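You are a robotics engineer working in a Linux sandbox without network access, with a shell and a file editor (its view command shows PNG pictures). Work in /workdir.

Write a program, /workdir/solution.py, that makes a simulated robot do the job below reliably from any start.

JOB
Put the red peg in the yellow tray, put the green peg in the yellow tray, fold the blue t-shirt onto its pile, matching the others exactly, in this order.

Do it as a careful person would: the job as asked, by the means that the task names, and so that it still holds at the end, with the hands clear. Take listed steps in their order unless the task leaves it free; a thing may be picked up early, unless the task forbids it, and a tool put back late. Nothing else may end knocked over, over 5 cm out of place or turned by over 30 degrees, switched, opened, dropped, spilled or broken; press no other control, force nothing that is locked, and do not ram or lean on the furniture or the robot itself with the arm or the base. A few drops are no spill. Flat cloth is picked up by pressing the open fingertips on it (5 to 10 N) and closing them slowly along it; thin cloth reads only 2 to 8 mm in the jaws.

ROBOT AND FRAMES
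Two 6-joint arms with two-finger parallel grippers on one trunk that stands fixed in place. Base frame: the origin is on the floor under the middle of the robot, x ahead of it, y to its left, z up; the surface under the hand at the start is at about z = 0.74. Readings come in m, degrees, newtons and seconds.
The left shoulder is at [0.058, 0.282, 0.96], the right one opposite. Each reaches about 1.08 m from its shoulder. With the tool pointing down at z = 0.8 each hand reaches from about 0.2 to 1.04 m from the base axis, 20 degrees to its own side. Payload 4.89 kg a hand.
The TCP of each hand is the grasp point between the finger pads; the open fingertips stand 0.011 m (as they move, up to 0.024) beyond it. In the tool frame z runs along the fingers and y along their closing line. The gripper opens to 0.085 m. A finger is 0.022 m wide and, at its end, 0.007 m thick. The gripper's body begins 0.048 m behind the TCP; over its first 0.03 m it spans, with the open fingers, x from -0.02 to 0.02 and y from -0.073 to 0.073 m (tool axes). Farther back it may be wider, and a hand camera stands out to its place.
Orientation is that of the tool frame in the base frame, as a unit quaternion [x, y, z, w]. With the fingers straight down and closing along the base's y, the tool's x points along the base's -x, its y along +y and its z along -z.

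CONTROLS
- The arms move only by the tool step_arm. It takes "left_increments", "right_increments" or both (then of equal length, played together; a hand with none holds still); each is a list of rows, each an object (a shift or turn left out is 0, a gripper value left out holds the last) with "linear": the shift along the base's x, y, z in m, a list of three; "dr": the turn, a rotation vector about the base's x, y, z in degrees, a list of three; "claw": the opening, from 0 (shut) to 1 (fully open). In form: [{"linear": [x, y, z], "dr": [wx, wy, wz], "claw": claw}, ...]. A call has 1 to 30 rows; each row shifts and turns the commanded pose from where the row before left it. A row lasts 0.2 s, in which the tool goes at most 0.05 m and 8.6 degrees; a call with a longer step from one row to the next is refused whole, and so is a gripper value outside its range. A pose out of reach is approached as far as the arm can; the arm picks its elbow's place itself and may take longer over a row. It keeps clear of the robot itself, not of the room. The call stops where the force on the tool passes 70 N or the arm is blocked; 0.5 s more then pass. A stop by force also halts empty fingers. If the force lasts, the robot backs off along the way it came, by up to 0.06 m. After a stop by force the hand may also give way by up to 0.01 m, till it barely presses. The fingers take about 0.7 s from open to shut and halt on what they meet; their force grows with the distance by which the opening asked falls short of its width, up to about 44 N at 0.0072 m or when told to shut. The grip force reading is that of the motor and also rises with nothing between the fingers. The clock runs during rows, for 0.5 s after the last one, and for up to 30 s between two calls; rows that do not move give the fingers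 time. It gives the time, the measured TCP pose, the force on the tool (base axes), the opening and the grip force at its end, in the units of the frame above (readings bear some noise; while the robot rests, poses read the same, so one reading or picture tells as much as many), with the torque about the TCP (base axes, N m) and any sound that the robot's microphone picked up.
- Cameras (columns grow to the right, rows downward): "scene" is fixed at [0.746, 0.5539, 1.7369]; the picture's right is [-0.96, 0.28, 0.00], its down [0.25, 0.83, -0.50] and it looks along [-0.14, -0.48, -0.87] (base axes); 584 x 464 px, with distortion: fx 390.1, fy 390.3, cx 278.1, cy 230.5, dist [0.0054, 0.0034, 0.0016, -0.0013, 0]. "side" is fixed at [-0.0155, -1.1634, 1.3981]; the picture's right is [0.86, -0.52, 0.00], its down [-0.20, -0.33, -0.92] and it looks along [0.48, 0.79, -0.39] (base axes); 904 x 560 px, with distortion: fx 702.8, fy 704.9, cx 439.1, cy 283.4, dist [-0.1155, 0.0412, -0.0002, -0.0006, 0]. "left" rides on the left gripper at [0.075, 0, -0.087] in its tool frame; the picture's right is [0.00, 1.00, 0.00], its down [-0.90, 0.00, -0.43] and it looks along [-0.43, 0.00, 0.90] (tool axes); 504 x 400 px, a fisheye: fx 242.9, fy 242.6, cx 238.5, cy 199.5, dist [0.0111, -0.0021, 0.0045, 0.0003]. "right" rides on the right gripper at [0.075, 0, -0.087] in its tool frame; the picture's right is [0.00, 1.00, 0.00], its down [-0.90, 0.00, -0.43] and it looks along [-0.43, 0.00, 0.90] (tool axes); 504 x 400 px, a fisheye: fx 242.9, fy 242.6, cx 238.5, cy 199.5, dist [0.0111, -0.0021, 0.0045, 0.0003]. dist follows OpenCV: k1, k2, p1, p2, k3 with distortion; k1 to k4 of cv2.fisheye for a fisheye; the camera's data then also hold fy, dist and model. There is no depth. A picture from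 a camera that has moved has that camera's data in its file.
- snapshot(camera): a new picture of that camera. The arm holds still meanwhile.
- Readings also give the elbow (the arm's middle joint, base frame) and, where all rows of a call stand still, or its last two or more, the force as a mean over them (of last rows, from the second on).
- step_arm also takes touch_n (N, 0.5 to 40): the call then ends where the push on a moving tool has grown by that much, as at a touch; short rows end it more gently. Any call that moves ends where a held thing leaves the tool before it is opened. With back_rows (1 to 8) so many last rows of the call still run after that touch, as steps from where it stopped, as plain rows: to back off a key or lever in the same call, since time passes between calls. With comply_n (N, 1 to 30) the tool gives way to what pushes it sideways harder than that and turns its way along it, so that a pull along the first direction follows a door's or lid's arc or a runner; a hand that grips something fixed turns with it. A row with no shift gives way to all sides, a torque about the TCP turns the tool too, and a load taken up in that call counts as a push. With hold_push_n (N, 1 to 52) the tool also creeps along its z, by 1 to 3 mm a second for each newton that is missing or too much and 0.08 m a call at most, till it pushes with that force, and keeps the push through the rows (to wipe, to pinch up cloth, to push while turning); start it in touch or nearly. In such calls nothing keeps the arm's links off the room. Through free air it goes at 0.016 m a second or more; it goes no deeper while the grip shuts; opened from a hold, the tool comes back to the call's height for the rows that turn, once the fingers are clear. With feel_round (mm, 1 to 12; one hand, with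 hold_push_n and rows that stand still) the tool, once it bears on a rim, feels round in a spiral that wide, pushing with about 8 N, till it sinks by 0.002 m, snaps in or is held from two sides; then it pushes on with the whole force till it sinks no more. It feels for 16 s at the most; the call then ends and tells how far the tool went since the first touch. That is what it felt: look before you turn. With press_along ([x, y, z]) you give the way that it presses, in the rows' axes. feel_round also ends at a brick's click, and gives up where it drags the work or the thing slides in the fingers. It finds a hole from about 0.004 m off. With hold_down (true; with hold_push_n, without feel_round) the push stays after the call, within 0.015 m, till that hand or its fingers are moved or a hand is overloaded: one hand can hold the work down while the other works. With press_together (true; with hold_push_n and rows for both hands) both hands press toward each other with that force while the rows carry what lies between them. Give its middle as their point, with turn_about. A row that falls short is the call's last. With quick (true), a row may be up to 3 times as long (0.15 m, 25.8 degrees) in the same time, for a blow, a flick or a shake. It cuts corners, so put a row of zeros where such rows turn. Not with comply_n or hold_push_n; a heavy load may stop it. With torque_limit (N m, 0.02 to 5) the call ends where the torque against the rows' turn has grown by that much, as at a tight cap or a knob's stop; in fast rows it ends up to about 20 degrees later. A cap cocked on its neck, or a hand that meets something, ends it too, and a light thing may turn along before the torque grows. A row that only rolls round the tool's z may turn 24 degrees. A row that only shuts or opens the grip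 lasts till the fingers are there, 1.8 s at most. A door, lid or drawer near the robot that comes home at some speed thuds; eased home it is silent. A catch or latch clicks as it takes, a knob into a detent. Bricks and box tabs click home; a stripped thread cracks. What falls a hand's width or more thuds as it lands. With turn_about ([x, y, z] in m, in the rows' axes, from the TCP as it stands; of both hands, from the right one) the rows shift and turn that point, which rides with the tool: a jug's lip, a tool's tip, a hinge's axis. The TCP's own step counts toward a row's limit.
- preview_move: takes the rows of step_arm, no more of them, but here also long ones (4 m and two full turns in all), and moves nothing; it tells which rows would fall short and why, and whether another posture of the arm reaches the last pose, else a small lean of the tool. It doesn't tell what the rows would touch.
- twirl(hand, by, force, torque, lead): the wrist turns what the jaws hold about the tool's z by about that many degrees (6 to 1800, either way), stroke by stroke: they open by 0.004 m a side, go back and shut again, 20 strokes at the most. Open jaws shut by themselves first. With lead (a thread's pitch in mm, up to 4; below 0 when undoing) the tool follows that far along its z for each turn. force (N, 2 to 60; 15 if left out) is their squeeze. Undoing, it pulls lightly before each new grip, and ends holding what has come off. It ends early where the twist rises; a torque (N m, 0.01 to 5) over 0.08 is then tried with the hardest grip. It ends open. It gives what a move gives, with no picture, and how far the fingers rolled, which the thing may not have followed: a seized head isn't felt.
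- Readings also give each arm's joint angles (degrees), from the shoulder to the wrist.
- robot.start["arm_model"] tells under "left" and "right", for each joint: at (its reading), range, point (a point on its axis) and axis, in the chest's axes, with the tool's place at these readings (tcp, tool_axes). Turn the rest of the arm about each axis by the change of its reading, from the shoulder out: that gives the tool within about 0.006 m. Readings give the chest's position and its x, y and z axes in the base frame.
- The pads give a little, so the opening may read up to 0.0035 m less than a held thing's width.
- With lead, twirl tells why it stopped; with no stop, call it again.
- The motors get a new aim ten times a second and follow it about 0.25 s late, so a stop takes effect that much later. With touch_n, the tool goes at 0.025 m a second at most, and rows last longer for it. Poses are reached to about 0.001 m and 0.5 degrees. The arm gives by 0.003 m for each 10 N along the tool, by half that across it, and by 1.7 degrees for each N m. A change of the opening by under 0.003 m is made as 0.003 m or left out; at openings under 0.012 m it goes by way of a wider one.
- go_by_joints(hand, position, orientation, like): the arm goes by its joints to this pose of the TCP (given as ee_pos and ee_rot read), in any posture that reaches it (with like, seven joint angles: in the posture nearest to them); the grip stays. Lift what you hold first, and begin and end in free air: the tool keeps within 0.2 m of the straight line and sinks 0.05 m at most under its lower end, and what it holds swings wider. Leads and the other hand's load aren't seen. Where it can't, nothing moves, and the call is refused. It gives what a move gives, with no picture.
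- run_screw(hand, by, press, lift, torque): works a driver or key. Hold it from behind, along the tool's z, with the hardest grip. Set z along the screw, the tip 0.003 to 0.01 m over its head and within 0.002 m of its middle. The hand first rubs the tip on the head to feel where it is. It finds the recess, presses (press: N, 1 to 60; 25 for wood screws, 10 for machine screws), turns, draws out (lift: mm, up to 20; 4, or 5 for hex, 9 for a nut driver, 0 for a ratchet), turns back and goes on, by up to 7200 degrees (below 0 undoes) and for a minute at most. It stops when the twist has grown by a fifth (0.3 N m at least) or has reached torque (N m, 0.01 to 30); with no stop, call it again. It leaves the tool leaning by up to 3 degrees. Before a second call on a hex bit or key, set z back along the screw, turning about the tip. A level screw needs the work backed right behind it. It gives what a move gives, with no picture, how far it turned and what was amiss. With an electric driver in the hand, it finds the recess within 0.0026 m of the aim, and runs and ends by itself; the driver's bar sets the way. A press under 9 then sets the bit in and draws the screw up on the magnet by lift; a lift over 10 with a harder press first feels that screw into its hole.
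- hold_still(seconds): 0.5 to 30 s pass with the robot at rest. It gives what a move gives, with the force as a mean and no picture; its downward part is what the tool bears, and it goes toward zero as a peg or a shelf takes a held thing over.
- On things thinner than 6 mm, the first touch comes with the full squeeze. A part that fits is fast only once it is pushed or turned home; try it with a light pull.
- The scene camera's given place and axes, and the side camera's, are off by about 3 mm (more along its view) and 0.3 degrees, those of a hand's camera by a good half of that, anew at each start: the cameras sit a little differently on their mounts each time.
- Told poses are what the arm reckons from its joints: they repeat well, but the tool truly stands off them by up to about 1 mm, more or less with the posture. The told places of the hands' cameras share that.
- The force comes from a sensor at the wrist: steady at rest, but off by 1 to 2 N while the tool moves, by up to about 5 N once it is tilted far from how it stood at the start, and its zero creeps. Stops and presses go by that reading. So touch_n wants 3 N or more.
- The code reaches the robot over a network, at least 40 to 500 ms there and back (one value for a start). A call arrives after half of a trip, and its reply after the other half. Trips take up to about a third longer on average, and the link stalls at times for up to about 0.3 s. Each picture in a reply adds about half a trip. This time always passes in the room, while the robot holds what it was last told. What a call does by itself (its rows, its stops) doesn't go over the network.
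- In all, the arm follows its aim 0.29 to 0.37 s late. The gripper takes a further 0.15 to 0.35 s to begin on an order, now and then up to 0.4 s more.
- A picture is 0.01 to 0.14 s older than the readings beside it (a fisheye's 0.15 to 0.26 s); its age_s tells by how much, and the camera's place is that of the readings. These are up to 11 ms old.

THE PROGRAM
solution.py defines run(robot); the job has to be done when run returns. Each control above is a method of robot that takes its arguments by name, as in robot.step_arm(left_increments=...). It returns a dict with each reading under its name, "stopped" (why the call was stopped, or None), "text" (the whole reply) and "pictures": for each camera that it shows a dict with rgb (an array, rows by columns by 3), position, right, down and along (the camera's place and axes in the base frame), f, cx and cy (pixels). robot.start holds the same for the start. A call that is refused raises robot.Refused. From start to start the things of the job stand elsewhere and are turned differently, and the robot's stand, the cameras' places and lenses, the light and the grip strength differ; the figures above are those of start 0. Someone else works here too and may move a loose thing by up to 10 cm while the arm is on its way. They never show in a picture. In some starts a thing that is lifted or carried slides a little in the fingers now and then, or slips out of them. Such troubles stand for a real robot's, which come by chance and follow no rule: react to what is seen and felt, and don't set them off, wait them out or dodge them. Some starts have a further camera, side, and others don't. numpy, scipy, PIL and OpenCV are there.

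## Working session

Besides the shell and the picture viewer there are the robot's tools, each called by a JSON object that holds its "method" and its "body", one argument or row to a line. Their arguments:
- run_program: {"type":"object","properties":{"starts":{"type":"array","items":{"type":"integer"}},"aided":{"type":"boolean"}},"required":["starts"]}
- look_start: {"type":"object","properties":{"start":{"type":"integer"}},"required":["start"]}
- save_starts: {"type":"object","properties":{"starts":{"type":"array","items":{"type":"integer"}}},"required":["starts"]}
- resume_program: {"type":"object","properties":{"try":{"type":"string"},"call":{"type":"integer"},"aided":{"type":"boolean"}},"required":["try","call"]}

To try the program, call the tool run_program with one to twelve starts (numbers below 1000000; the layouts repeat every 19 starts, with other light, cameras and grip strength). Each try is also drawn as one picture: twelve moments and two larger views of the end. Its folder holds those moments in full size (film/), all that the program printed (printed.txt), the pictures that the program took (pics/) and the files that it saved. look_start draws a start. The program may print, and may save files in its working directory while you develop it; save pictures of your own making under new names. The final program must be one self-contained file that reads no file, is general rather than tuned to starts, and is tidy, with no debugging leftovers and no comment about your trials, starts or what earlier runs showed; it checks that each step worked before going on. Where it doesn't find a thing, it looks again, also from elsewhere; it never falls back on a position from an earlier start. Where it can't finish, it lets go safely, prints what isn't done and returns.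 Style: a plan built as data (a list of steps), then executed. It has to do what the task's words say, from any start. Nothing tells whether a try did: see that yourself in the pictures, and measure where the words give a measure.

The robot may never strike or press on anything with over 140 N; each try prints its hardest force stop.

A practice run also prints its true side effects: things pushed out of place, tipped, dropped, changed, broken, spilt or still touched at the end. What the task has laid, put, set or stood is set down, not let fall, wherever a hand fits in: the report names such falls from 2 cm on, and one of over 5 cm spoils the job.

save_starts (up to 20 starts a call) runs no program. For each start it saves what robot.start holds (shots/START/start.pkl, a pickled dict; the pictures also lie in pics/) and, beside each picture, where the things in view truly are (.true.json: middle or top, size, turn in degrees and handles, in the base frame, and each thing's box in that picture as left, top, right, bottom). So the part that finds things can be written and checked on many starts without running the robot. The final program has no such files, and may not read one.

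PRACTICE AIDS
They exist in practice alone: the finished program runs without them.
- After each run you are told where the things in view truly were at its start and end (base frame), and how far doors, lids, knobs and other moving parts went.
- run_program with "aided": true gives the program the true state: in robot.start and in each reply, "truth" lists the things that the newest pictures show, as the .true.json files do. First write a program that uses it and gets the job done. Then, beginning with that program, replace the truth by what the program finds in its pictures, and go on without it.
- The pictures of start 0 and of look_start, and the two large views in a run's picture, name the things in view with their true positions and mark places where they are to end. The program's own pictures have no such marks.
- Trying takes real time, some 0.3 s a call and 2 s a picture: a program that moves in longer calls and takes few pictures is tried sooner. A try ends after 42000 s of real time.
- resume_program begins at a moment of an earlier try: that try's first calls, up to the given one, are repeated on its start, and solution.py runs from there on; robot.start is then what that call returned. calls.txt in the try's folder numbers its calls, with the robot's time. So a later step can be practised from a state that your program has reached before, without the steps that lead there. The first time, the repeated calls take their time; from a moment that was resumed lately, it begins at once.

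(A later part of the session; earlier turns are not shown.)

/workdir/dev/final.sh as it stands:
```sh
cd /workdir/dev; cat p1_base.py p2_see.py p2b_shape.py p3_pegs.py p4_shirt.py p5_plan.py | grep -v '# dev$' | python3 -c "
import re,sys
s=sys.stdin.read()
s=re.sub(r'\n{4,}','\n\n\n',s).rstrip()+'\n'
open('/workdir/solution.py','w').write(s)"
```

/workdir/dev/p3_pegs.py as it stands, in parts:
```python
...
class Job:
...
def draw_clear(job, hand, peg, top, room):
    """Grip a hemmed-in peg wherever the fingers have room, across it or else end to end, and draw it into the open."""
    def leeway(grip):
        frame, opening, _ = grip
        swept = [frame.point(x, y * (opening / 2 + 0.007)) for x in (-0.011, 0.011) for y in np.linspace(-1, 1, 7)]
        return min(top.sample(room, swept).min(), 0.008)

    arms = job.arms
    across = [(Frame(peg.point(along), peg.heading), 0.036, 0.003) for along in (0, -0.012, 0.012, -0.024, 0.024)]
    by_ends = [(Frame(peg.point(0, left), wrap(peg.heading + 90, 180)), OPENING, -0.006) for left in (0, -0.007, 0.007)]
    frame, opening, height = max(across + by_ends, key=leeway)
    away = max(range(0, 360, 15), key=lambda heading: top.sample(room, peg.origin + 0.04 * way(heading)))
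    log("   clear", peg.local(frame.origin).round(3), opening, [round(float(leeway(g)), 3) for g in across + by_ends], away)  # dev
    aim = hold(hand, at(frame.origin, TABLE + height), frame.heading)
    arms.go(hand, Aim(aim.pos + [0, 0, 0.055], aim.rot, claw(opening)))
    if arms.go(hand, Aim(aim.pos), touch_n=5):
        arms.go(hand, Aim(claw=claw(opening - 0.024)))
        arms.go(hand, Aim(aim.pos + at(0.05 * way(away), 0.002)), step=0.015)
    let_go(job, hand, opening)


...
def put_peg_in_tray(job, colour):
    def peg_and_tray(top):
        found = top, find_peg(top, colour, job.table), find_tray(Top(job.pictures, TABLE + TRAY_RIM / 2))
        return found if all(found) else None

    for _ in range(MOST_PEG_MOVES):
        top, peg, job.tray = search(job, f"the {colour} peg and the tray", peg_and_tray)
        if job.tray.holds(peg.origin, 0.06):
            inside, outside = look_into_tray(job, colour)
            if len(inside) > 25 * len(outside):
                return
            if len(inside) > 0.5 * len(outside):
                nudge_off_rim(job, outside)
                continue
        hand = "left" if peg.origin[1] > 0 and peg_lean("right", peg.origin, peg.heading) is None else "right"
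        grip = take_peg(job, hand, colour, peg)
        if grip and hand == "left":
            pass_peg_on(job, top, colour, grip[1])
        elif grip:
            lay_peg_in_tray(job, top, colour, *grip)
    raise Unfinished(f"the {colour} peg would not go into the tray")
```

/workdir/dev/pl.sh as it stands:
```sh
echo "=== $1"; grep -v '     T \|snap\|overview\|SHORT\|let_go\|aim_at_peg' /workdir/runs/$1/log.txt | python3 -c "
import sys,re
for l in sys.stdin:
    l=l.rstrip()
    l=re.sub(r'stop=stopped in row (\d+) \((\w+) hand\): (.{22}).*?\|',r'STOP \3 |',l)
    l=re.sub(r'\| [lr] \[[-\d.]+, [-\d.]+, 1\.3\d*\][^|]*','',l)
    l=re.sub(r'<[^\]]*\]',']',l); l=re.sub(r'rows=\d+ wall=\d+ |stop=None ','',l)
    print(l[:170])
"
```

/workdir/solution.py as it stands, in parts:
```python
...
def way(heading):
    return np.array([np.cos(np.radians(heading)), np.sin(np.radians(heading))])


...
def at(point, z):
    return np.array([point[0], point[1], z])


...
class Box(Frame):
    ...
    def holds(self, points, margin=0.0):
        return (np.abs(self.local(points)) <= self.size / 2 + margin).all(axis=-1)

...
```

{"method": "run_program", "body": {
  "starts": [1008,1013,1021,1020,1015,1007,1009,1011,1012,1014,1016,1019],
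  "aided": true
}}

```text
start 1008: the program ran to its end; ended at 232 s after 146 calls; force stops 0; side effects: none; picture: runs/037_start1008/film.png
truly, at the start (base frame, m): red peg middle [0.635, 0.483, 0.748], turned 136.0 degrees; peg tray top [0.73, -0.39, 0.744], turned -90.0 degrees; green peg middle [0.414, 0.593, 0.748], turned 102.0 degrees; blue t-shirt middle [0.478, 0.073, 0.749], its own corners (two of the hem, then the upper outer ends) [[0.502, 0.048, 0.767], [0.474, 0.169, 0.75], [0.518, -0.038, 0.771], [0.531, 0.392, 0.741]], the middle of its top edge [0.633, 0.021, 0.742], 44% lying open
truly, at the end (base frame, m): red peg middle [0.719, -0.364, 0.752], turned 143.0 degrees; peg tray top [0.73, -0.39, 0.744], turned -90.0 degrees; green peg middle [0.729, -0.41, 0.752], turned -180.0 degrees; blue t-shirt middle [0.478, 0.073, 0.749], its own corners (two of the hem, then the upper outer ends) [[0.502, 0.048, 0.767], [0.474, 0.169, 0.75], [0.518, -0.038, 0.771], [0.531, 0.392, 0.741]], the middle of its top edge [0.633, 0.021, 0.742], 44% lying open; yellow tray middle [0.73, -0.39, 0.755], turned -90.0 degrees; folded blue t-shirt middle [0.471, -0.409, 0.769], turned -87.0 degrees; folded blue t-shirt middle [0.488, -0.413, 0.749], turned -89.0 degrees

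start 1013: the program ran to its end; ended at 200 s after 97 calls; force stops 0; side effects: none; picture: runs/037_start1013/film.png
truly, at the start (base frame, m): red peg middle [0.74, 0.283, 0.748], turned 111.0 degrees; peg tray top [0.88, -0.49, 0.744], turned -90.0 degrees; green peg middle [0.548, 0.339, 0.748], turned 91.0 degrees; blue t-shirt middle [0.641, -0.023, 0.749], its own corners (two of the hem, then the upper outer ends) [[0.661, -0.052, 0.767], [0.652, 0.073, 0.75], [0.662, -0.139, 0.771], [0.735, 0.278, 0.761]], the middle of its top edge [0.786, -0.1, 0.742], 44% lying open; folded blue t-shirt middle [0.612, -0.467, 0.769], turned -92.0 degrees; folded blue t-shirt middle [0.628, -0.479, 0.749], turned -95.0 degrees
truly, at the end (base frame, m): red peg middle [0.878, -0.518, 0.752], turned 0.0 degrees; peg tray top [0.88, -0.49, 0.744], turned -90.0 degrees; green peg middle [0.877, -0.471, 0.752], turned 1.0 degrees; blue t-shirt middle [0.642, -0.022, 0.749], its own corners (two of the hem, then the upper outer ends) [[0.662, -0.05, 0.767], [0.652, 0.074, 0.75], [0.662, -0.139, 0.771], [0.75, 0.282, 0.745]], the middle of its top edge [0.786, -0.098, 0.742], 44% lying open; yellow tray middle [0.88, -0.49, 0.755], turned -90.0 degrees; folded blue t-shirt middle [0.612, -0.467, 0.769], turned -92.0 degrees; folded blue t-shirt middle [0.628, -0.479, 0.749], turned -95.0 degrees

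start 1021: the program ran to its end; ended at 233 s after 144 calls; force stops 0; side effects: none; picture: runs/037_start1021/film.png
truly, at the start (base frame, m): red peg middle [0.818, 0.352, 0.748], turned -67.0 degrees; peg tray top [0.93, -0.59, 0.744], turned -90.0 degrees; green peg middle [0.791, 0.211, 0.748], turned 152.0 degrees; blue t-shirt middle [0.671, -0.157, 0.749], its own corners (two of the hem, then the upper outer ends) [[0.697, -0.18, 0.767], [0.657, -0.062, 0.75], [0.721, -0.264, 0.771], [0.693, 0.165, 0.741]], the middle of its top edge [0.829, -0.195, 0.742], 44% lying open; folded blue t-shirt middle [0.664, -0.576, 0.769], turned -88.0 degrees
truly, at the end (base frame, m): red peg middle [0.931, -0.618, 0.752], turned -180.0 degrees; peg tray top [0.93, -0.59, 0.744], turned -90.0 degrees; green peg middle [0.926, -0.567, 0.752], turned -179.0 degrees; blue t-shirt middle [0.671, -0.157, 0.749], its own corners (two of the hem, then the upper outer ends) [[0.697, -0.18, 0.767], [0.657, -0.062, 0.75], [0.721, -0.264, 0.771], [0.693, 0.165, 0.741]], the middle of its top edge [0.829, -0.195, 0.742], 44% lying open; yellow tray middle [0.93, -0.59, 0.755], turned -90.0 degrees; folded blue t-shirt middle [0.664, -0.576, 0.769], turned -88.0 degrees; folded blue t-shirt middle [0.682, -0.582, 0.749], turned -91.0 degrees

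start 1020: the program ran to its end; ended at 270 s after 164 calls; force stops 0; side effects: red peg was let fall 3 cm into its place; picture: runs/037_start1020/film.png
truly, at the start (base frame, m): red peg middle [0.645, 0.343, 0.748], turned 84.0 degrees; peg tray top [0.83, -0.59, 0.744], turned -90.0 degrees; green peg middle [0.756, 0.233, 0.748], turned 161.0 degrees; blue t-shirt middle [0.54, -0.15, 0.749], its own corners (two of the hem, then the upper outer ends) [[0.564, -0.174, 0.767], [0.531, -0.054, 0.75], [0.585, -0.259, 0.771], [0.577, 0.171, 0.741]], the middle of its top edge [0.696, -0.195, 0.742], 44% lying open; folded blue t-shirt middle [0.572, -0.586, 0.769], turned -89.0 degrees; folded blue t-shirt middle [0.59, -0.593, 0.749], turned -91.0 degrees
truly, at the end (base frame, m): red peg middle [0.835, -0.59, 0.752], turned 1.0 degrees; peg tray top [0.825, -0.596, 0.744], turned -93.0 degrees; green peg middle [0.82, -0.625, 0.752], turned 179.0 degrees; blue t-shirt middle [0.54, -0.15, 0.749], its own corners (two of the hem, then the upper outer ends) [[0.564, -0.174, 0.767], [0.531, -0.054, 0.75], [0.585, -0.259, 0.771], [0.577, 0.171, 0.741]], the middle of its top edge [0.696, -0.195, 0.742], 44% lying open; yellow tray middle [0.825, -0.596, 0.755], turned -93.0 degrees; folded blue t-shirt middle [0.572, -0.586, 0.769], turned -89.0 degrees; folded blue t-shirt middle [0.59, -0.593, 0.749], turned -91.0 degrees

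start 1015: the program ran to its end; ended at 279 s after 139 calls; force stops 0; side effects: peg tray was pushed out of place; picture: runs/037_start1015/film.png
truly, at the start (base frame, m): red peg middle [0.882, 0.234, 0.748], turned -48.0 degrees; peg tray top [0.83, -0.54, 0.744], turned -90.0 degrees; green peg middle [0.742, 0.202, 0.748], turned -61.0 degrees; blue t-shirt middle [0.569, -0.093, 0.749], its own corners (two of the hem, then the upper outer ends) [[0.593, -0.117, 0.767], [0.56, 0.003, 0.75], [0.614, -0.202, 0.771], [0.606, 0.228, 0.741]], the middle of its top edge [0.725, -0.138, 0.742], 44% lying open; folded blue t-shirt middle [0.564, -0.543, 0.769], turned -86.0 degrees; folded blue t-shirt middle [0.581, -0.546, 0.749], turned -89.0 degrees
truly, at the end (base frame, m): red peg middle [0.843, -0.433, 0.752], turned -3.0 degrees; peg tray top [0.83, -0.486, 0.744], turned -91.0 degrees; green peg middle [0.828, -0.51, 0.752], turned 2.0 degrees; blue t-shirt middle [0.569, -0.093, 0.749], its own corners (two of the hem, then the upper outer ends) [[0.593, -0.117, 0.767], [0.56, 0.003, 0.75], [0.614, -0.202, 0.771], [0.606, 0.228, 0.741]], the middle of its top edge [0.725, -0.138, 0.742], 44% lying open; yellow tray middle [0.83, -0.486, 0.755], turned -91.0 degrees; folded blue t-shirt middle [0.564, -0.543, 0.769], turned -86.0 degrees; folded blue t-shirt middle [0.581, -0.546, 0.749], turned -89.0 degrees

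start 1007: the program ran to its end; ended at 230 s after 144 calls; force stops 0; side effects: none; picture: runs/037_start1007/film.png
truly, at the start (base frame, m): red peg middle [0.707, 0.401, 0.748], turned 88.0 degrees; peg tray top [0.78, -0.44, 0.744], turned -90.0 degrees; green peg middle [0.77, 0.426, 0.748], turned 123.0 degrees; blue t-shirt middle [0.582, 0.017, 0.749], its own corners (two of the hem, then the upper outer ends) [[0.611, -0.001, 0.767], [0.553, 0.109, 0.75], [0.649, -0.08, 0.771], [0.55, 0.338, 0.741]], the middle of its top edge [0.744, 0.006, 0.742], 43% lying open; yellow tray middle [0.78, -0.44, 0.755], turned -90.0 degrees; folded blue t-shirt middle [0.514, -0.444, 0.769], turned -88.0 degrees; folded blue t-shirt middle [0.532, -0.449, 0.749], turned -91.0 degrees
truly, at the end (base frame, m): red peg middle [0.78, -0.464, 0.752], turned 1.0 degrees; peg tray top [0.78, -0.44, 0.744], turned -90.0 degrees; green peg middle [0.781, -0.417, 0.752], turned -179.0 degrees; blue t-shirt middle [0.582, 0.017, 0.749], its own corners (two of the hem, then the upper outer ends) [[0.611, -0.001, 0.767], [0.553, 0.109, 0.75], [0.649, -0.08, 0.771], [0.55, 0.338, 0.741]], the middle of its top edge [0.744, 0.006, 0.742], 43% lying open; yellow tray middle [0.78, -0.44, 0.755], turned -90.0 degrees; folded blue t-shirt middle [0.514, -0.444, 0.769], turned -88.0 degrees; folded blue t-shirt middle [0.532, -0.449, 0.749], turned -91.0 degrees

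start 1009: the program ran to its end; ended at 165 s after 95 calls; force stops 0; side effects: green peg was let fall 3 cm into its place; picture: runs/037_start1009/film.png
truly, at the start (base frame, m): red peg middle [0.622, 0.29, 0.748], turned -162.0 degrees; peg tray top [0.83, -0.54, 0.744], turned -90.0 degrees; green peg middle [0.883, 0.214, 0.748], turned -105.0 degrees; blue t-shirt middle [0.601, -0.088, 0.749], its own corners (two of the hem, then the upper outer ends) [[0.623, -0.114, 0.767], [0.602, 0.009, 0.75], [0.634, -0.201, 0.771], [0.672, 0.227, 0.741]], the middle of its top edge [0.751, -0.149, 0.742], 43% lying open; folded blue t-shirt middle [0.56, -0.574, 0.769], turned -86.0 degrees
truly, at the end (base frame, m): red peg middle [0.841, -0.522, 0.752], turned -162.0 degrees; peg tray top [0.83, -0.54, 0.744], turned -90.0 degrees; green peg middle [0.832, -0.496, 0.752], turned -166.0 degrees; blue t-shirt middle [0.601, -0.088, 0.749], its own corners (two of the hem, then the upper outer ends) [[0.623, -0.114, 0.767], [0.602, 0.009, 0.75], [0.634, -0.201, 0.771], [0.672, 0.227, 0.741]], the middle of its top edge [0.751, -0.149, 0.742], 43% lying open; yellow tray middle [0.83, -0.54, 0.755], turned -90.0 degrees; folded blue t-shirt middle [0.56, -0.574, 0.769], turned -86.0 degrees; folded blue t-shirt middle [0.576, -0.578, 0.749], turned -89.0 degrees

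start 1011: the program ran to its end; ended at 172 s after 106 calls; force stops 0; side effects: none; picture: runs/037_start1011/film.png
truly, at the start (base frame, m): red peg middle [0.721, 0.437, 0.748], turned 94.0 degrees; peg tray top [0.88, -0.49, 0.744], turned -90.0 degrees; green peg middle [0.907, 0.302, 0.748], turned -121.0 degrees; blue t-shirt middle [0.64, -0.028, 0.749], its own corners (two of the hem, then the upper outer ends) [[0.663, -0.054, 0.767], [0.637, 0.068, 0.75], [0.677, -0.141, 0.771], [0.698, 0.289, 0.741]], the middle of its top edge [0.793, -0.084, 0.742], 44% lying open; folded blue t-shirt middle [0.611, -0.525, 0.769], turned -91.0 degrees; folded blue t-shirt middle [0.628, -0.534, 0.749], turned -94.0 degrees
truly, at the end (base frame, m): red peg middle [0.884, -0.463, 0.752], turned -146.0 degrees; peg tray top [0.88, -0.49, 0.744], turned -90.0 degrees; green peg middle [0.885, -0.511, 0.752], turned 180.0 degrees; blue t-shirt middle [0.64, -0.028, 0.749], its own corners (two of the hem, then the upper outer ends) [[0.663, -0.054, 0.767], [0.637, 0.068, 0.75], [0.677, -0.141, 0.771], [0.698, 0.289, 0.741]], the middle of its top edge [0.793, -0.084, 0.742], 44% lying open; yellow tray middle [0.88, -0.49, 0.755], turned -90.0 degrees; folded blue t-shirt middle [0.611, -0.525, 0.769], turned -91.0 degrees; folded blue t-shirt middle [0.628, -0.534, 0.749], turned -94.0 degrees

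start 1012: the program ran to its end; ended at 162 s after 92 calls; force stops 0; side effects: red peg was let fall 3 cm into its place; picture: runs/037_start1012/film.png
truly, at the start (base frame, m): red peg middle [0.693, 0.313, 0.748], turned 23.0 degrees; peg tray top [0.78, -0.49, 0.744], turned -90.0 degrees; green peg middle [0.818, 0.288, 0.748], turned -155.0 degrees; blue t-shirt middle [0.5, -0.032, 0.749], its own corners (two of the hem, then the upper outer ends) [[0.528, -0.053, 0.767], [0.48, 0.062, 0.75], [0.558, -0.136, 0.771], [0.5, 0.29, 0.741]], the middle of its top edge [0.661, -0.059, 0.742], 44% lying open; yellow tray middle [0.78, -0.49, 0.755], turned -90.0 degrees; folded blue t-shirt middle [0.517, -0.503, 0.769], turned -85.0 degrees; folded blue t-shirt middle [0.534, -0.504, 0.749], turned -87.0 degrees
truly, at the end (base frame, m): red peg middle [0.788, -0.469, 0.752], turned -15.0 degrees; peg tray top [0.78, -0.49, 0.744], turned -90.0 degrees; green peg middle [0.793, -0.437, 0.752], turned -180.0 degrees; blue t-shirt middle [0.5, -0.032, 0.749], its own corners (two of the hem, then the upper outer ends) [[0.528, -0.053, 0.767], [0.48, 0.062, 0.75], [0.558, -0.136, 0.771], [0.5, 0.29, 0.741]], the middle of its top edge [0.661, -0.059, 0.742], 44% lying open; yellow tray middle [0.78, -0.49, 0.755], turned -90.0 degrees; folded blue t-shirt middle [0.517, -0.503, 0.769], turned -85.0 degrees; folded blue t-shirt middle [0.534, -0.504, 0.749], turned -87.0 degrees

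start 1014: the program ran to its end; ended at 263 s after 132 calls; force stops 0; side effects: none; picture: runs/037_start1014/film.png
truly, at the start (base frame, m): red peg middle [0.708, 0.305, 0.748], turned 26.0 degrees; peg tray top [0.83, -0.54, 0.744], turned -90.0 degrees; green peg middle [0.868, 0.243, 0.748], turned -21.0 degrees; blue t-shirt middle [0.571, -0.107, 0.749], its own corners (two of the hem, then the upper outer ends) [[0.597, -0.13, 0.767], [0.557, -0.012, 0.75], [0.621, -0.214, 0.771], [0.593, 0.215, 0.741]], the middle of its top edge [0.729, -0.145, 0.742], 44% lying open; folded blue t-shirt middle [0.569, -0.564, 0.769], turned -89.0 degrees; folded blue t-shirt middle [0.587, -0.571, 0.749], turned -92.0 degrees; yellow tray middle [0.83, -0.54, 0.755], turned -90.0 degrees
truly, at the end (base frame, m): red peg middle [0.829, -0.566, 0.752], turned -1.0 degrees; peg tray top [0.83, -0.54, 0.744], turned -90.0 degrees; green peg middle [0.829, -0.516, 0.752], turned 1.0 degrees; blue t-shirt middle [0.571, -0.107, 0.749], its own corners (two of the hem, then the upper outer ends) [[0.597, -0.13, 0.767], [0.557, -0.012, 0.75], [0.621, -0.214, 0.771], [0.593, 0.215, 0.741]], the middle of its top edge [0.729, -0.145, 0.742], 44% lying open; yellow tray middle [0.83, -0.54, 0.755], turned -90.0 degrees; folded blue t-shirt middle [0.569, -0.564, 0.769], turned -89.0 degrees; folded blue t-shirt middle [0.587, -0.571, 0.749], turned -92.0 degrees

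start 1016: the program ran to its end; ended at 138 s after 80 calls; force stops 0; side effects: none; picture: runs/037_start1016/film.png
truly, at the start (base frame, m): red peg middle [0.679, 0.383, 0.748], turned 59.0 degrees; peg tray top [0.83, -0.49, 0.744], turned -90.0 degrees; green peg middle [0.528, 0.368, 0.748], turned 20.0 degrees; blue t-shirt middle [0.555, -0.041, 0.749], its own corners (two of the hem, then the upper outer ends) [[0.582, -0.063, 0.767], [0.537, 0.054, 0.75], [0.61, -0.146, 0.771], [0.562, 0.282, 0.741]], the middle of its top edge [0.715, -0.071, 0.742], 44% lying open; folded blue t-shirt middle [0.56, -0.519, 0.769], turned -87.0 degrees; folded blue t-shirt middle [0.577, -0.522, 0.749], turned -89.0 degrees
truly, at the end (base frame, m): red peg middle [0.831, -0.519, 0.752], turned -3.0 degrees; peg tray top [0.83, -0.49, 0.744], turned -90.0 degrees; green peg middle [0.827, -0.471, 0.752], turned -2.0 degrees; blue t-shirt middle [0.555, -0.041, 0.749], its own corners (two of the hem, then the upper outer ends) [[0.582, -0.063, 0.767], [0.537, 0.054, 0.75], [0.61, -0.146, 0.771], [0.562, 0.282, 0.741]], the middle of its top edge [0.715, -0.071, 0.742], 44% lying open; yellow tray middle [0.83, -0.49, 0.755], turned -90.0 degrees; folded blue t-shirt middle [0.56, -0.519, 0.769], turned -87.0 degrees; folded blue t-shirt middle [0.577, -0.522, 0.749], turned -89.0 degrees

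start 1019: the program ran to its end; ended at 214 s after 137 calls; force stops 0; side effects: none; picture: runs/037_start1019/film.png
truly, at the start (base frame, m): red peg middle [0.496, 0.402, 0.748], turned 129.0 degrees; peg tray top [0.78, -0.44, 0.744], turned -90.0 degrees; green peg middle [0.67, 0.395, 0.748], turned 140.0 degrees; blue t-shirt middle [0.521, -0.007, 0.749], its own corners (two of the hem, then the upper outer ends) [[0.547, -0.03, 0.767], [0.507, 0.088, 0.75], [0.571, -0.114, 0.771], [0.543, 0.315, 0.741]], the middle of its top edge [0.679, -0.045, 0.742], 44% lying open; folded blue t-shirt middle [0.508, -0.448, 0.769], turned -90.0 degrees; folded blue t-shirt middle [0.525, -0.456, 0.749], turned -93.0 degrees
truly, at the end (base frame, m): red peg middle [0.782, -0.422, 0.752], turned 157.0 degrees; peg tray top [0.78, -0.442, 0.744], turned -90.0 degrees; green peg middle [0.777, -0.468, 0.752], turned -179.0 degrees; blue t-shirt middle [0.521, -0.007, 0.749], its own corners (two of the hem, then the upper outer ends) [[0.547, -0.03, 0.767], [0.507, 0.088, 0.75], [0.571, -0.114, 0.771], [0.543, 0.315, 0.741]], the middle of its top edge [0.679, -0.045, 0.742], 44% lying open; yellow tray middle [0.78, -0.442, 0.755], turned -90.0 degrees; folded blue t-shirt middle [0.508, -0.448, 0.769], turned -90.0 degrees; folded blue t-shirt middle [0.525, -0.456, 0.749], turned -93.0 degrees
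```

```bash
cd /workdir; sh dev/pl.sh 037_start1015 | grep -v "way \[\|carry_peg\|put_peg_down" | cut -c1-170 | head -70; grep -h "clear \[" runs/037_*/log.txt; grep -c draw_near runs/037_*/log.txt
```

```text
=== 037_start1015
V ['rim', 'out', 'rim', 'far']
STAGE survey
survey [ 0.35   1.107  0.64  -0.955] Box([0.8312, -0.5438], -90.0, [0.1375, 0.1225]) Box([0.5611, -0.5492], 4.1, [0.3543, 0.2793])
STAGE pegs
   peg red Box([0.8866, 0.2312], -48.4, [0.0712, 0.0268]) -> Box([0.8847, 0.2312], -47.8, [0.0754, 0.0225])
   lean 0 room 0.125 cloth False
9 [close_on_peg] t=11.9 | l [0.885, 0.232, 0.812] F [0.2, 0.2, 0.3] w 0.0465 ff 0.0 
10 [close_on_peg] t=14.8 | l [0.885, 0.232, 0.767] F [0.3, 0.4, 1.1] w 0.0465 ff 0.0 
11 [close_on_peg] t=16.8 | l [0.885, 0.232, 0.766] F [0.3, 0.2, 0.6] w 0.0 ff 15.3 
   peg red Box([0.8373, 0.1572], -46.2, [0.0744, 0.0233]) -> Box([0.8372, 0.1581], -45.4, [0.0749, 0.022])
   lean 0 room 0.07 cloth False
19 [close_on_peg] t=31.6 | l [0.837, 0.159, 0.812] F [0.2, 0.1, 0.6] w 0.046 ff 0.0 
20 [close_on_peg] t=34.5 | l [0.838, 0.158, 0.767] F [0.1, 0.0, 0.7] w 0.046 ff 0.1 
21 [close_on_peg] t=37.0 | l [0.838, 0.158, 0.767] F [0.1, 0.1, 0.7] w 0.0179 ff 20.0 
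   spot [ 0.83499982 -0.025     ] 27.0069177087349
   peg red Box([0.8352, -0.0281], 25.1, [0.076, 0.0274]) -> Box([0.8342, -0.0258], 28.3, [0.0782, 0.0225])
   lean 0 room 0.077 cloth False
31 [close_on_peg] t=59.8 | r [0.834, -0.025, 0.813] F [0.2, -0.1, 1.0] w 0.0465 ff 0.1
32 [close_on_peg] t=62.7 | r [0.834, -0.025, 0.767] F [-0.6, -0.3, 0.7] w 0.046 ff 0.1
33 [close_on_peg] t=65.3 | r [0.834, -0.025, 0.767] F [-0.9, -0.5, 0.6] w 0.0177 ff 19.5
   DROPPED rim [0.033 0.063]
41 [look_into_tray] t=83.8 | r [0.88, -0.543, 0.912] F [-0.8, 0.1, 0.0] w 0.0851 ff 0.1
   in tray Box([0.8302, -0.5398], -90.0, [0.134, 0.112]) 0 1461
   peg red Box([0.8703, -0.4464], 22.0, [0.084, 0.0268]) -> Box([0.8678, -0.4421], 22.5, [0.0821, 0.0205])
   lean 0 room 0.031 cloth False
   clear [0.012 0.   ] 0.036 [0.004, 0.0, 0.008, 0.0, 0.008, 0.002, 0.0, 0.008] 90
45 [draw_clear] t=88.8 | r [0.878, -0.437, 0.821] F [-0.3, -0.2, 0.0] w 0.0363 ff 0.0
46 [draw_clear] t=92.0 | r [0.878, -0.437, 0.766] F [-0.4, -0.6, 0.6] w 0.0363 ff 0.0
47 [draw_clear] t=94.5 | r [0.878, -0.437, 0.766] F [-0.4, -0.5, 0.7] w 0.0161 ff 20.2
48 [draw_clear] t=96.4 | r [0.878, -0.386, 0.768] F [-0.5, -0.6, 0.5] w 0.0161 ff 20.0
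   peg red Box([0.8716, -0.3938], 20.2, [0.0846, 0.0248]) -> Box([0.8679, -0.392], 22.4, [0.0817, 0.0197])
   lean 0 room 0.084 cloth False
56 [close_on_peg] t=110.2 | r [0.867, -0.391, 0.813] F [-0.1, -0.2, 1.0] w 0.046 ff 0.0
57 [close_on_peg] t=113.1 | r [0.867, -0.391, 0.768] F [-0.4, 0.1, 0.6] w 0.046 ff 0.0
58 [close_on_peg] t=115.0 | r [0.867, -0.391, 0.768] F [-0.1, -0.2, 0.7] w 0.0161 ff 19.8
   DROPPED out [-0.005  0.088]
66 [look_into_tray] t=131.6 | r [0.881, -0.542, 0.912] F [-0.8, 0.6, 0.9] w 0.0851 ff 0.0
   in tray Box([0.8305, -0.5393], -90.0, [0.135, 0.112]) 0 1337
   peg red Box([0.8311, -0.4607], -9.8, [0.0856, 0.0285]) -> Box([0.8279, -0.4556], -8.0, [0.0829, 0.0215])
   lean 0 room 0.017 cloth False
   clear [0.    0.007] 0.085 [0.0, 0.0, 0.0, 0.0, 0.0, 0.0, 0.0, 0.006] 90
70 [draw_clear] t=137.6 | r [0.828, -0.448, 0.813] F [-0.1, -0.4, 1.0] w 0.0851 ff 0.1
71 [draw_clear] t=140.8 | r [0.827, -0.447, 0.757] F [-0.2, -0.3, 1.2] w 0.0851 ff 0.0
72 [draw_clear] t=142.7 | r [0.827, -0.447, 0.757] F [-0.9, -0.3, 2.2] w 0.0741 ff 19.7
73 [draw_clear] t=144.6 | r [0.827, -0.398, 0.759] F [-0.5, -0.9, 0.3] w 0.0741 ff 19.9
   peg red Box([0.8319, -0.4081], -7.9, [0.0838, 0.0213]) -> Box([0.8295, -0.4058], -7.7, [0.0815, 0.0199])
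   lean 0 room 0.069 cloth False
81 [close_on_peg] t=159.6 | r [0.828, -0.404, 0.812] F [0.1, -0.4, 1.1] w 0.0465 ff 0.0
82 [close_on_peg] t=162.4 | r [0.828, -0.404, 0.768] F [-0.5, -0.1, 1.4] w 0.0465 ff 0.0
83 [close_on_peg] t=164.3 | r [0.828, -0.404, 0.768] F [-0.1, 0.0, 1.3] w 0.0161 ff 19.2
   DROPPED rim [0.013 0.064]
91 [look_into_tray] t=180.9 | r [0.881, -0.542, 0.91] F [0.0, -0.5, 0.7] w 0.0851 ff 0.1
   in tray Box([0.8307, -0.5413], -90.0, [0.131, 0.112]) 581 1339
   peg red Box([0.8673, -0.4878], -5.8, [0.0908, 0.0261]) -> Box([0.8533, -0.478], -2.7, [0.0927, 0.0227])
   lean 0 room 0.0 cloth False
   clear [0. 0.] 0.036 [0.0, 0.0, 0.0, 0.0, 0.0, 0.0, 0.0, 0.0] 90
95 [draw_clear] t=185.6 | r [0.851, -0.477, 0.821] F [0.1, 0.0, 0.4] w 0.0361 ff 0.0
96 [draw_clear] t=188.8 | r [0.851, -0.477, 0.767] F [-0.1, 0.4, 2.9] w 0.0361 ff 0.5
97 [draw_clear] t=191.3 | r [0.851, -0.476, 0.768] F [-1.2, 0.0, 4.9] w 0.0156 ff 20.0
98 [draw_clear] t=193.2 | r [0.851, -0.427, 0.768] F [-0.1, -1.9, 2.7] w 0.0156 ff 19.9
104 [look_into_tray] t=206.1 | r [0.879, -0.488, 0.91] F [-0.5, 0.0, 0.2] w 0.0851 ff 0.1
   in tray Box([0.8305, -0.4863], -90.0, [0.133, 0.112]) 1376 0
STAGE pegs
   peg green Box([0.7459, 0.2002], -60.4, [0.0676, 0.0226]) -> Box([0.7414, 0.2005], -60.5, [0.0769, 0.0226])
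   lean -10 room 0.103 cloth False
111 [close_on_peg] t=218.1 | r [0.739, 0.199, 0.814] F [-0.5, 0.6, 0.0] w 0.0465 ff 0.0
112 [close_on_peg] t=221.0 | r [0.739, 0.199, 0.769] F [-0.5, 1.2, 0.7] w 0.0465 ff 0.0
113 [close_on_peg] t=223.5 | r [0.739, 0.199, 0.769] F [-0.6, 1.4, 0.4] w 0.0177 ff 19.9
   DROPPED far [ 0.071 -0.001]
   clear [ 0.024 -0.   ] 0.036 [0.0, 0.0, 0.0, 0.0, 0.008, 0.005, 0.0, 0.008] 90
   clear [0.012 0.   ] 0.036 [0.003, 0.0, 0.008, 0.0, 0.008, 0.0, 0.0, 0.0] 0
   clear [-0.     0.007] 0.085 [0.0, 0.0, 0.0, 0.0, 0.0, 0.0, 0.0, 0.004] 90
   clear [0.    0.007] 0.085 [0.0, 0.0, 0.0, 0.0, 0.0, 0.001, 0.0, 0.007] 90
   clear [-0.     0.007] 0.085 [0.0, 0.0, 0.0, 0.0, 0.0, 0.007, 0.0, 0.008] 90
   clear [-0.     0.007] 0.085 [0.0, 0.0, 0.0, 0.0, 0.0, 0.004, 0.0, 0.008] 90
   clear [0.    0.007] 0.085 [0.0, 0.0, 0.0, 0.0, 0.0, 0.0, 0.0, 0.001] 30
   clear [-0.     0.007] 0.085 [0.0, 0.0, 0.0, 0.0, 0.0, 0.004, 0.0, 0.008] 90
   clear [0.012 0.   ] 0.036 [0.004, 0.0, 0.008, 0.0, 0.008, 0.002, 0.0, 0.008] 90
   clear [0.    0.007] 0.085 [0.0, 0.0, 0.0, 0.0, 0.0, 0.0, 0.0, 0.006] 90
   clear [0. 0.] 0.036 [0.0, 0.0, 0.0, 0.0, 0.0, 0.0, 0.0, 0.0] 90
   clear [0.024 0.   ] 0.036 [0.003, 0.0, 0.006, 0.0, 0.008, 0.008, 0.005, 0.008] 90
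   clear [0. 0.] 0.085 [0.002, 0.002, 0.002, 0.002, 0.003, 0.008, 0.008, 0.008] 90
   clear [-0.     0.007] 0.085 [0.0, 0.0, 0.0, 0.0, 0.0, 0.002, 0.0, 0.008] 90
   clear [-0.     0.007] 0.085 [0.0, 0.0, 0.0, 0.0, 0.0, 0.0, 0.0, 0.006] 90
runs/037_start1007/log.txt:0
runs/037_start1008/log.txt:0
runs/037_start1009/log.txt:0
runs/037_start1011/log.txt:0
runs/037_start1012/log.txt:0
runs/037_start1013/log.txt:2
runs/037_start1014/log.txt:2
runs/037_start1015/log.txt:0
runs/037_start1016/log.txt:0
runs/037_start1019/log.txt:0
runs/037_start1020/log.txt:0
runs/037_start1021/log.txt:2
```

```bash
cd /workdir/dev; python3 - <<'E'
s=open('p3_pegs.py').read()
s=s.replace('''            if len(inside) > 0.5 * len(outside):
''','''            if len(inside) > 0.15 * len(outside) and job.tray.holds(np.vstack([inside, outside]).mean(axis=0), 0.008):
''')
s=s.replace('''    frame, opening, height = max(across + by_ends, key=leeway)
''','''    best = max(across + by_ends, key=leeway)
    frame, opening, height = best
''')
s=s.replace('''aim.pos + at(0.05 * way(away), 0.002)''','''aim.pos + at((0.05 if leeway(best) else 0.015) * way(away), 0.002)''')
open('p3_pegs.py','w').write(s)
E
cd ..; for s in 1013 1014; do sh dev/pl.sh 037_start$s | grep -v "way \[\|carry_peg\|put_peg_down\|close_on" | cut -c1-150 | head -32; done; sh dev/final.sh; awk 'length>120' solution.py; python3 -m pyflakes solution.py; wc -l solution.py; grep -n "log(\|DEV\|INJECT\|DRY\|note(\|V\.get\|time\." solution.py
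```

```text
=== 037_start1013
V ['away', 'out']
STAGE survey
survey [ 0.235  1.155  0.695 -0.903] Box([0.8787, -0.4938], -90.0, [0.1325, 0.1225]) Box([0.6054, -0.4723], -2.2, [0.3498, 0.2782])
STAGE pegs
   peg red Box([0.7438, 0.2819], -64.0, [0.0738, 0.0247]) -> Box([0.7406, 0.28], -67.6, [0.0788, 0.0244])
   lean 0 room 0.009 cloth False
   clear [0.    0.007] 0.085 [0.0, 0.0, 0.0, 0.0, 0.0, 0.0, 0.0, 0.001] 30
9 [draw_clear] t=12.5 | l [0.747, 0.283, 0.811] F [0.2, 0.1, 0.7] w 0.0853 ff 0.1 
10 [draw_clear] t=15.7 | l [0.748, 0.283, 0.756] F [-0.2, 0.3, 0.7] w 0.0853 ff 0.0 
11 [draw_clear] t=17.2 | l [0.748, 0.282, 0.757] F [-0.1, 0.0, 1.3] w 0.0739 ff 36.4 
12 [draw_clear] t=19.0 | l [0.791, 0.309, 0.758] F [-0.2, -0.1, -0.2] w 0.0739 ff 37.4 
   peg red Box([0.7878, 0.3038], -66.2, [0.0736, 0.0292]) -> Box([0.7861, 0.3044], -67.5, [0.0772, 0.0243])
   lean 0 room 0.043 cloth False
   spot [0.89499992 0.1       ] 31.912773888598515
   peg red Box([0.8965, 0.0962], 31.1, [0.0742, 0.0279]) -> Box([0.8934, 0.0994], 32.6, [0.0792, 0.0227])
   lean 20 room 0.092 cloth False
   peg red Box([0.9439, 0.0375], -89.6, [0.0751, 0.0326]) -> Box([0.941, 0.0402], 87.6, [0.0775, 0.0234])
   lean None room 0.113 cloth False
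44 [sweep] t=89.2 | l [0.974, 0.027, 0.817] F [-0.3, 0.0, 0.6] w 0.0 ff 29.4 
45 [sweep] t=94.3 | l [0.858, 0.076, 0.849] F [-0.4, 0.0, 0.2] w 0.0 ff 30.3 
   peg red Box([0.8422, 0.0793], 73.1, [0.0761, 0.0302]) -> Box([0.8411, 0.0849], 71.5, [0.0769, 0.0218])
   lean 10 room 0.038 cloth False
   DROPPED out [0.01  0.074]
   peg red Box([0.878, -0.3586], 25.5, [0.0715, 0.0214]) -> Box([0.8801, -0.3539], 23.5, [0.077, 0.0222])
   lean 0 room 0.074 cloth False
67 [tray_in_place] t=138.0 | r [0.941, -0.494, 0.811] F [0.0, 0.5, 0.2] w 0.0176 ff 37.4
   tray Box([0.8787, -0.4938], -90.0, [0.1325, 0.1225]) -> [(Box([0.8807, -0.4898], -90.0, [0.132, 0.112]), np.float64(1.0))]
76 [look_into_tray] t=156.0 | r [0.929, -0.494, 0.911] F [-0.6, 0.2, 0.3] w 0.0853 ff 0.2
   in tray Box([0.8802, -0.4903], -90.0, [0.129, 0.109]) 1026 0
STAGE pegs
   peg green Box([0.5486, 0.3338], 89.4, [0.0626, 0.0176]) -> Box([0.5486, 0.3408], -89.2, [0.0761, 0.0211])
=== 037_start1014
V ['away', 'out']
STAGE survey
survey [ 0.352  1.102  0.64  -0.943] Box([0.8312, -0.5388], -90.0, [0.1325, 0.1175]) Box([0.5662, -0.565], 0.0, [0.3475, 0.275])
STAGE pegs
   peg red Box([0.7088, 0.3011], 27.0, [0.0683, 0.0213]) -> Box([0.7102, 0.3064], 26.0, [0.0795, 0.0229])
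   lean 20 room 0.128 cloth False
   peg red Box([0.7797, 0.2868], 26.1, [0.066, 0.0192]) -> Box([0.7838, 0.2897], 26.0, [0.0761, 0.0215])
   lean 0 room 0.061 cloth False
   spot [ 0.83749981 -0.025     ] 26.93233235386851
   peg red Box([0.8354, -0.0292], 21.4, [0.0692, 0.0261]) -> Box([0.8374, -0.0245], 24.3, [0.0766, 0.0226])
   lean 0 room 0.079 cloth False
   peg red Box([0.9214, 0.0031], 80.0, [0.0731, 0.0261]) -> Box([0.9199, 0.01], 83.7, [0.0789, 0.0239])
   lean None room 0.169 cloth False
43 [sweep] t=89.8 | r [0.954, 0.028, 0.817] F [-1.2, 0.3, -0.2] w 0.0 ff 28.8
44 [sweep] t=95.0 | r [0.84, -0.03, 0.85] F [-0.2, 0.0, -0.1] w 0.0 ff 28.9
   peg red Box([0.8191, -0.0318], -74.2, [0.0676, 0.0281]) -> Box([0.8184, -0.0338], -78.8, [0.0761, 0.0224])
   lean 0 room 0.059 cloth False
   DROPPED out [-0.018  0.085]
60 [look_into_tray] t=128.0 | r [0.88, -0.542, 0.91] F [-0.6, 0.4, 0.5] w 0.0852 ff 0.1
   in tray Box([0.8315, -0.538], -90.0, [0.13, 0.107]) 0 1224
   peg red Box([0.8285, -0.4569], 7.4, [0.0722, 0.0273]) -> Box([0.8295, -0.4534], 6.6, [0.0766, 0.0235])
   lean 0 room 0.02 cloth False
   clear [-0.     0.007] 0.085 [0.0, 0.0, 0.0, 0.0, 0.0, 0.004, 0.0, 0.008] 90
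64 [draw_clear] t=133.4 | r [0.829, -0.449, 0.811] F [-0.7, -0.4, 0.7] w 0.0852 ff 0.1
65 [draw_clear] t=136.6 | r [0.828, -0.448, 0.756] F [-0.9, 0.2, 0.7] w 0.0852 ff 0.2
66 [draw_clear] t=138.1 | r [0.828, -0.448, 0.756] F [-1.0, 0.3, 1.0] w 0.074 ff 37.1
67 [draw_clear] t=139.8 | r [0.828, -0.398, 0.758] F [-0.7, 0.0, 0.4] w 0.074 ff 37.0
   peg red Box([0.8296, -0.4041], 8.7, [0.0694, 0.0217]) -> Box([0.8311, -0.4022], 7.1, [0.0761, 0.0226])
   lean 0 room 0.071 cloth False
79 [tray_in_place] t=162.7 | r [0.894, -0.542, 0.809] F [-0.5, -0.2, -0.4] w 0.0177 ff 36.8
   tray Box([0.83, -0.54], -90.0, [0.135, 0.12]) -> [(Box([0.831, -0.539], -90.0, [0.13, 0.11]), np.float64(1.0))]
1333 solution.py
python3.13: No module named pyflakes
```

```bash
cd /workdir; cat dev/p2b_shape.py
```

```text
# ---------------------------------------------------------------- the shape of a t-shirt

# Half the upper outline of the spread shirt, from the middle of the neckline to the lower end of
# the cuff, as (toward the collar, sideways).
UPPER_OUTLINE = np.array([(0.0, 0.0), (0.003, 0.03), (0.011, 0.055), (0.021, 0.071), (0.003, 0.096),
                          (-0.034, 0.207), (-0.137, 0.374), (-0.268, 0.3)])
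NECK_TIP = UPPER_OUTLINE[3]
TO_FOLD, TO_SHOULDER, TO_CUFF = 0.135, 0.22, 0.57  # lengths along that outline
HEM, HALF_BODY, HALF_SPAN = 0.654, 0.235, 0.374


def upper_outline(left, right):
    """Points of the outline this far to both sides of the neckline, and points just inside them."""
    corners = np.vstack([UPPER_OUTLINE[:0:-1] * [1, -1], UPPER_OUTLINE])
    run = np.append(0, np.cumsum(np.linalg.norm(np.diff(corners, axis=0), axis=1)))
    stations = run[-1] / 2 + np.arange(-right, left, 0.007)
    points = np.column_stack([np.interp(stations, run, column) for column in corners.T])
    inward = np.gradient(points, axis=0)[:, ::-1] * [-1, 1]
    return points, points + 0.015 * inward / np.linalg.norm(inward, axis=1, keepdims=True)


class Shape:
    """The part of a top view that the loose shirt covers."""

    def __init__(self, top, mask):
        self.top, self.mask = top, mask
        self.points, self.outline = top.xy[mask], top.outline(mask)
        self.area = mask.sum() * top.cell ** 2
        self.depth = top.distance_to(~mask) - top.distance_to(mask)

    def depth_at(self, points):
        index = (np.moveaxis(points, -1, 0).T - self.top.low).T / self.top.cell
        return map_coordinates(self.depth, index, order=1, mode="nearest")

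    def collar(self, left, right, headings=range(0, 360, 4)):
        """The frame at the neckline, pointing away from the hem, and the share of the outline that fits."""
        edge, inside = upper_outline(left, right)
        weights = np.where(np.abs(edge[:, 1]) < 0.11, 2.0, 1.0)

        def misfit(origins, heading, limit):
            axes = Frame((0, 0), heading).axes
            off = np.minimum(np.abs(self.depth_at(origins[..., None, :] + edge @ axes)) / limit, 1)
            outside = self.depth_at(origins[..., None, :] + inside @ axes) < 0
            return np.maximum(off ** 2, outside) @ weights / weights.sum()

        guesses = []
        for heading in headings:
            tips = np.array([NECK_TIP, NECK_TIP * [1, -1]]) @ Frame((0, 0), heading).axes
            origins = (self.outline[::3, None] - tips).reshape(-1, 2)
            scores = misfit(origins, heading, 0.014)
            guesses.append((scores.min(), *origins[scores.argmin()], heading))
        steps = np.vstack([np.zeros(3), np.diag([0.005, 0.005, 2])])
        fits = [minimize(lambda pose: misfit(pose[:2], pose[2], 0.009), guess, method="Nelder-Mead",
                         options={"initial_simplex": guess + steps, "xatol": 0.001, "fatol": 0.001})
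                for _, *guess in sorted(guesses)[:10]]
        best = min(fits, key=lambda fit: fit.fun)
        return Frame(best.x[:2], wrap(best.x[2])), 1 - best.fun

    def side(self, frame, start, end, sign):
        """The straight edge to the left (sign 1) or right (-1) of a frame, between two places along it."""
        outline = frame.local(self.outline)
        stations = np.linspace(start, end, 15)
        offsets = [sign * np.max(sign * outline[np.abs(outline[:, 0] - along) < 0.006, 1], initial=-1.0)
                   for along in stations]
        slope, offset = theilslopes(offsets, stations, method="joint")[:2]
        return Frame(frame.point(0, offset), frame.heading + np.degrees(np.arctan(slope)))

    def middle_line(self, frame, start, end):
        sides = [self.side(frame, start, end, sign) for sign in (-1, 1)]
        return Frame(np.mean([side.origin for side in sides], axis=0), np.mean([side.heading for side in sides]))

    def ends(self, frame, left=0.0):
        """From where to where the cloth reaches along a line parallel to the frame's first axis."""
        along = np.arange(-1, 1, 0.001)
        covered = along[self.depth_at(frame.point(0, left) + along[:, None] * frame.axes[0]) > 0]
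        expect(covered.size, "the shirt does not lie as expected")
        return covered.min(), covered.max()

    def across(self, frame, along):
        """The right and the left edge of the cloth at a place along the frame's first axis."""
        return self.ends(Frame(frame.point(along), frame.heading + 90))

    def farthest(self, heading):
        return self.outline[np.argmax(self.outline @ way(heading))]
```

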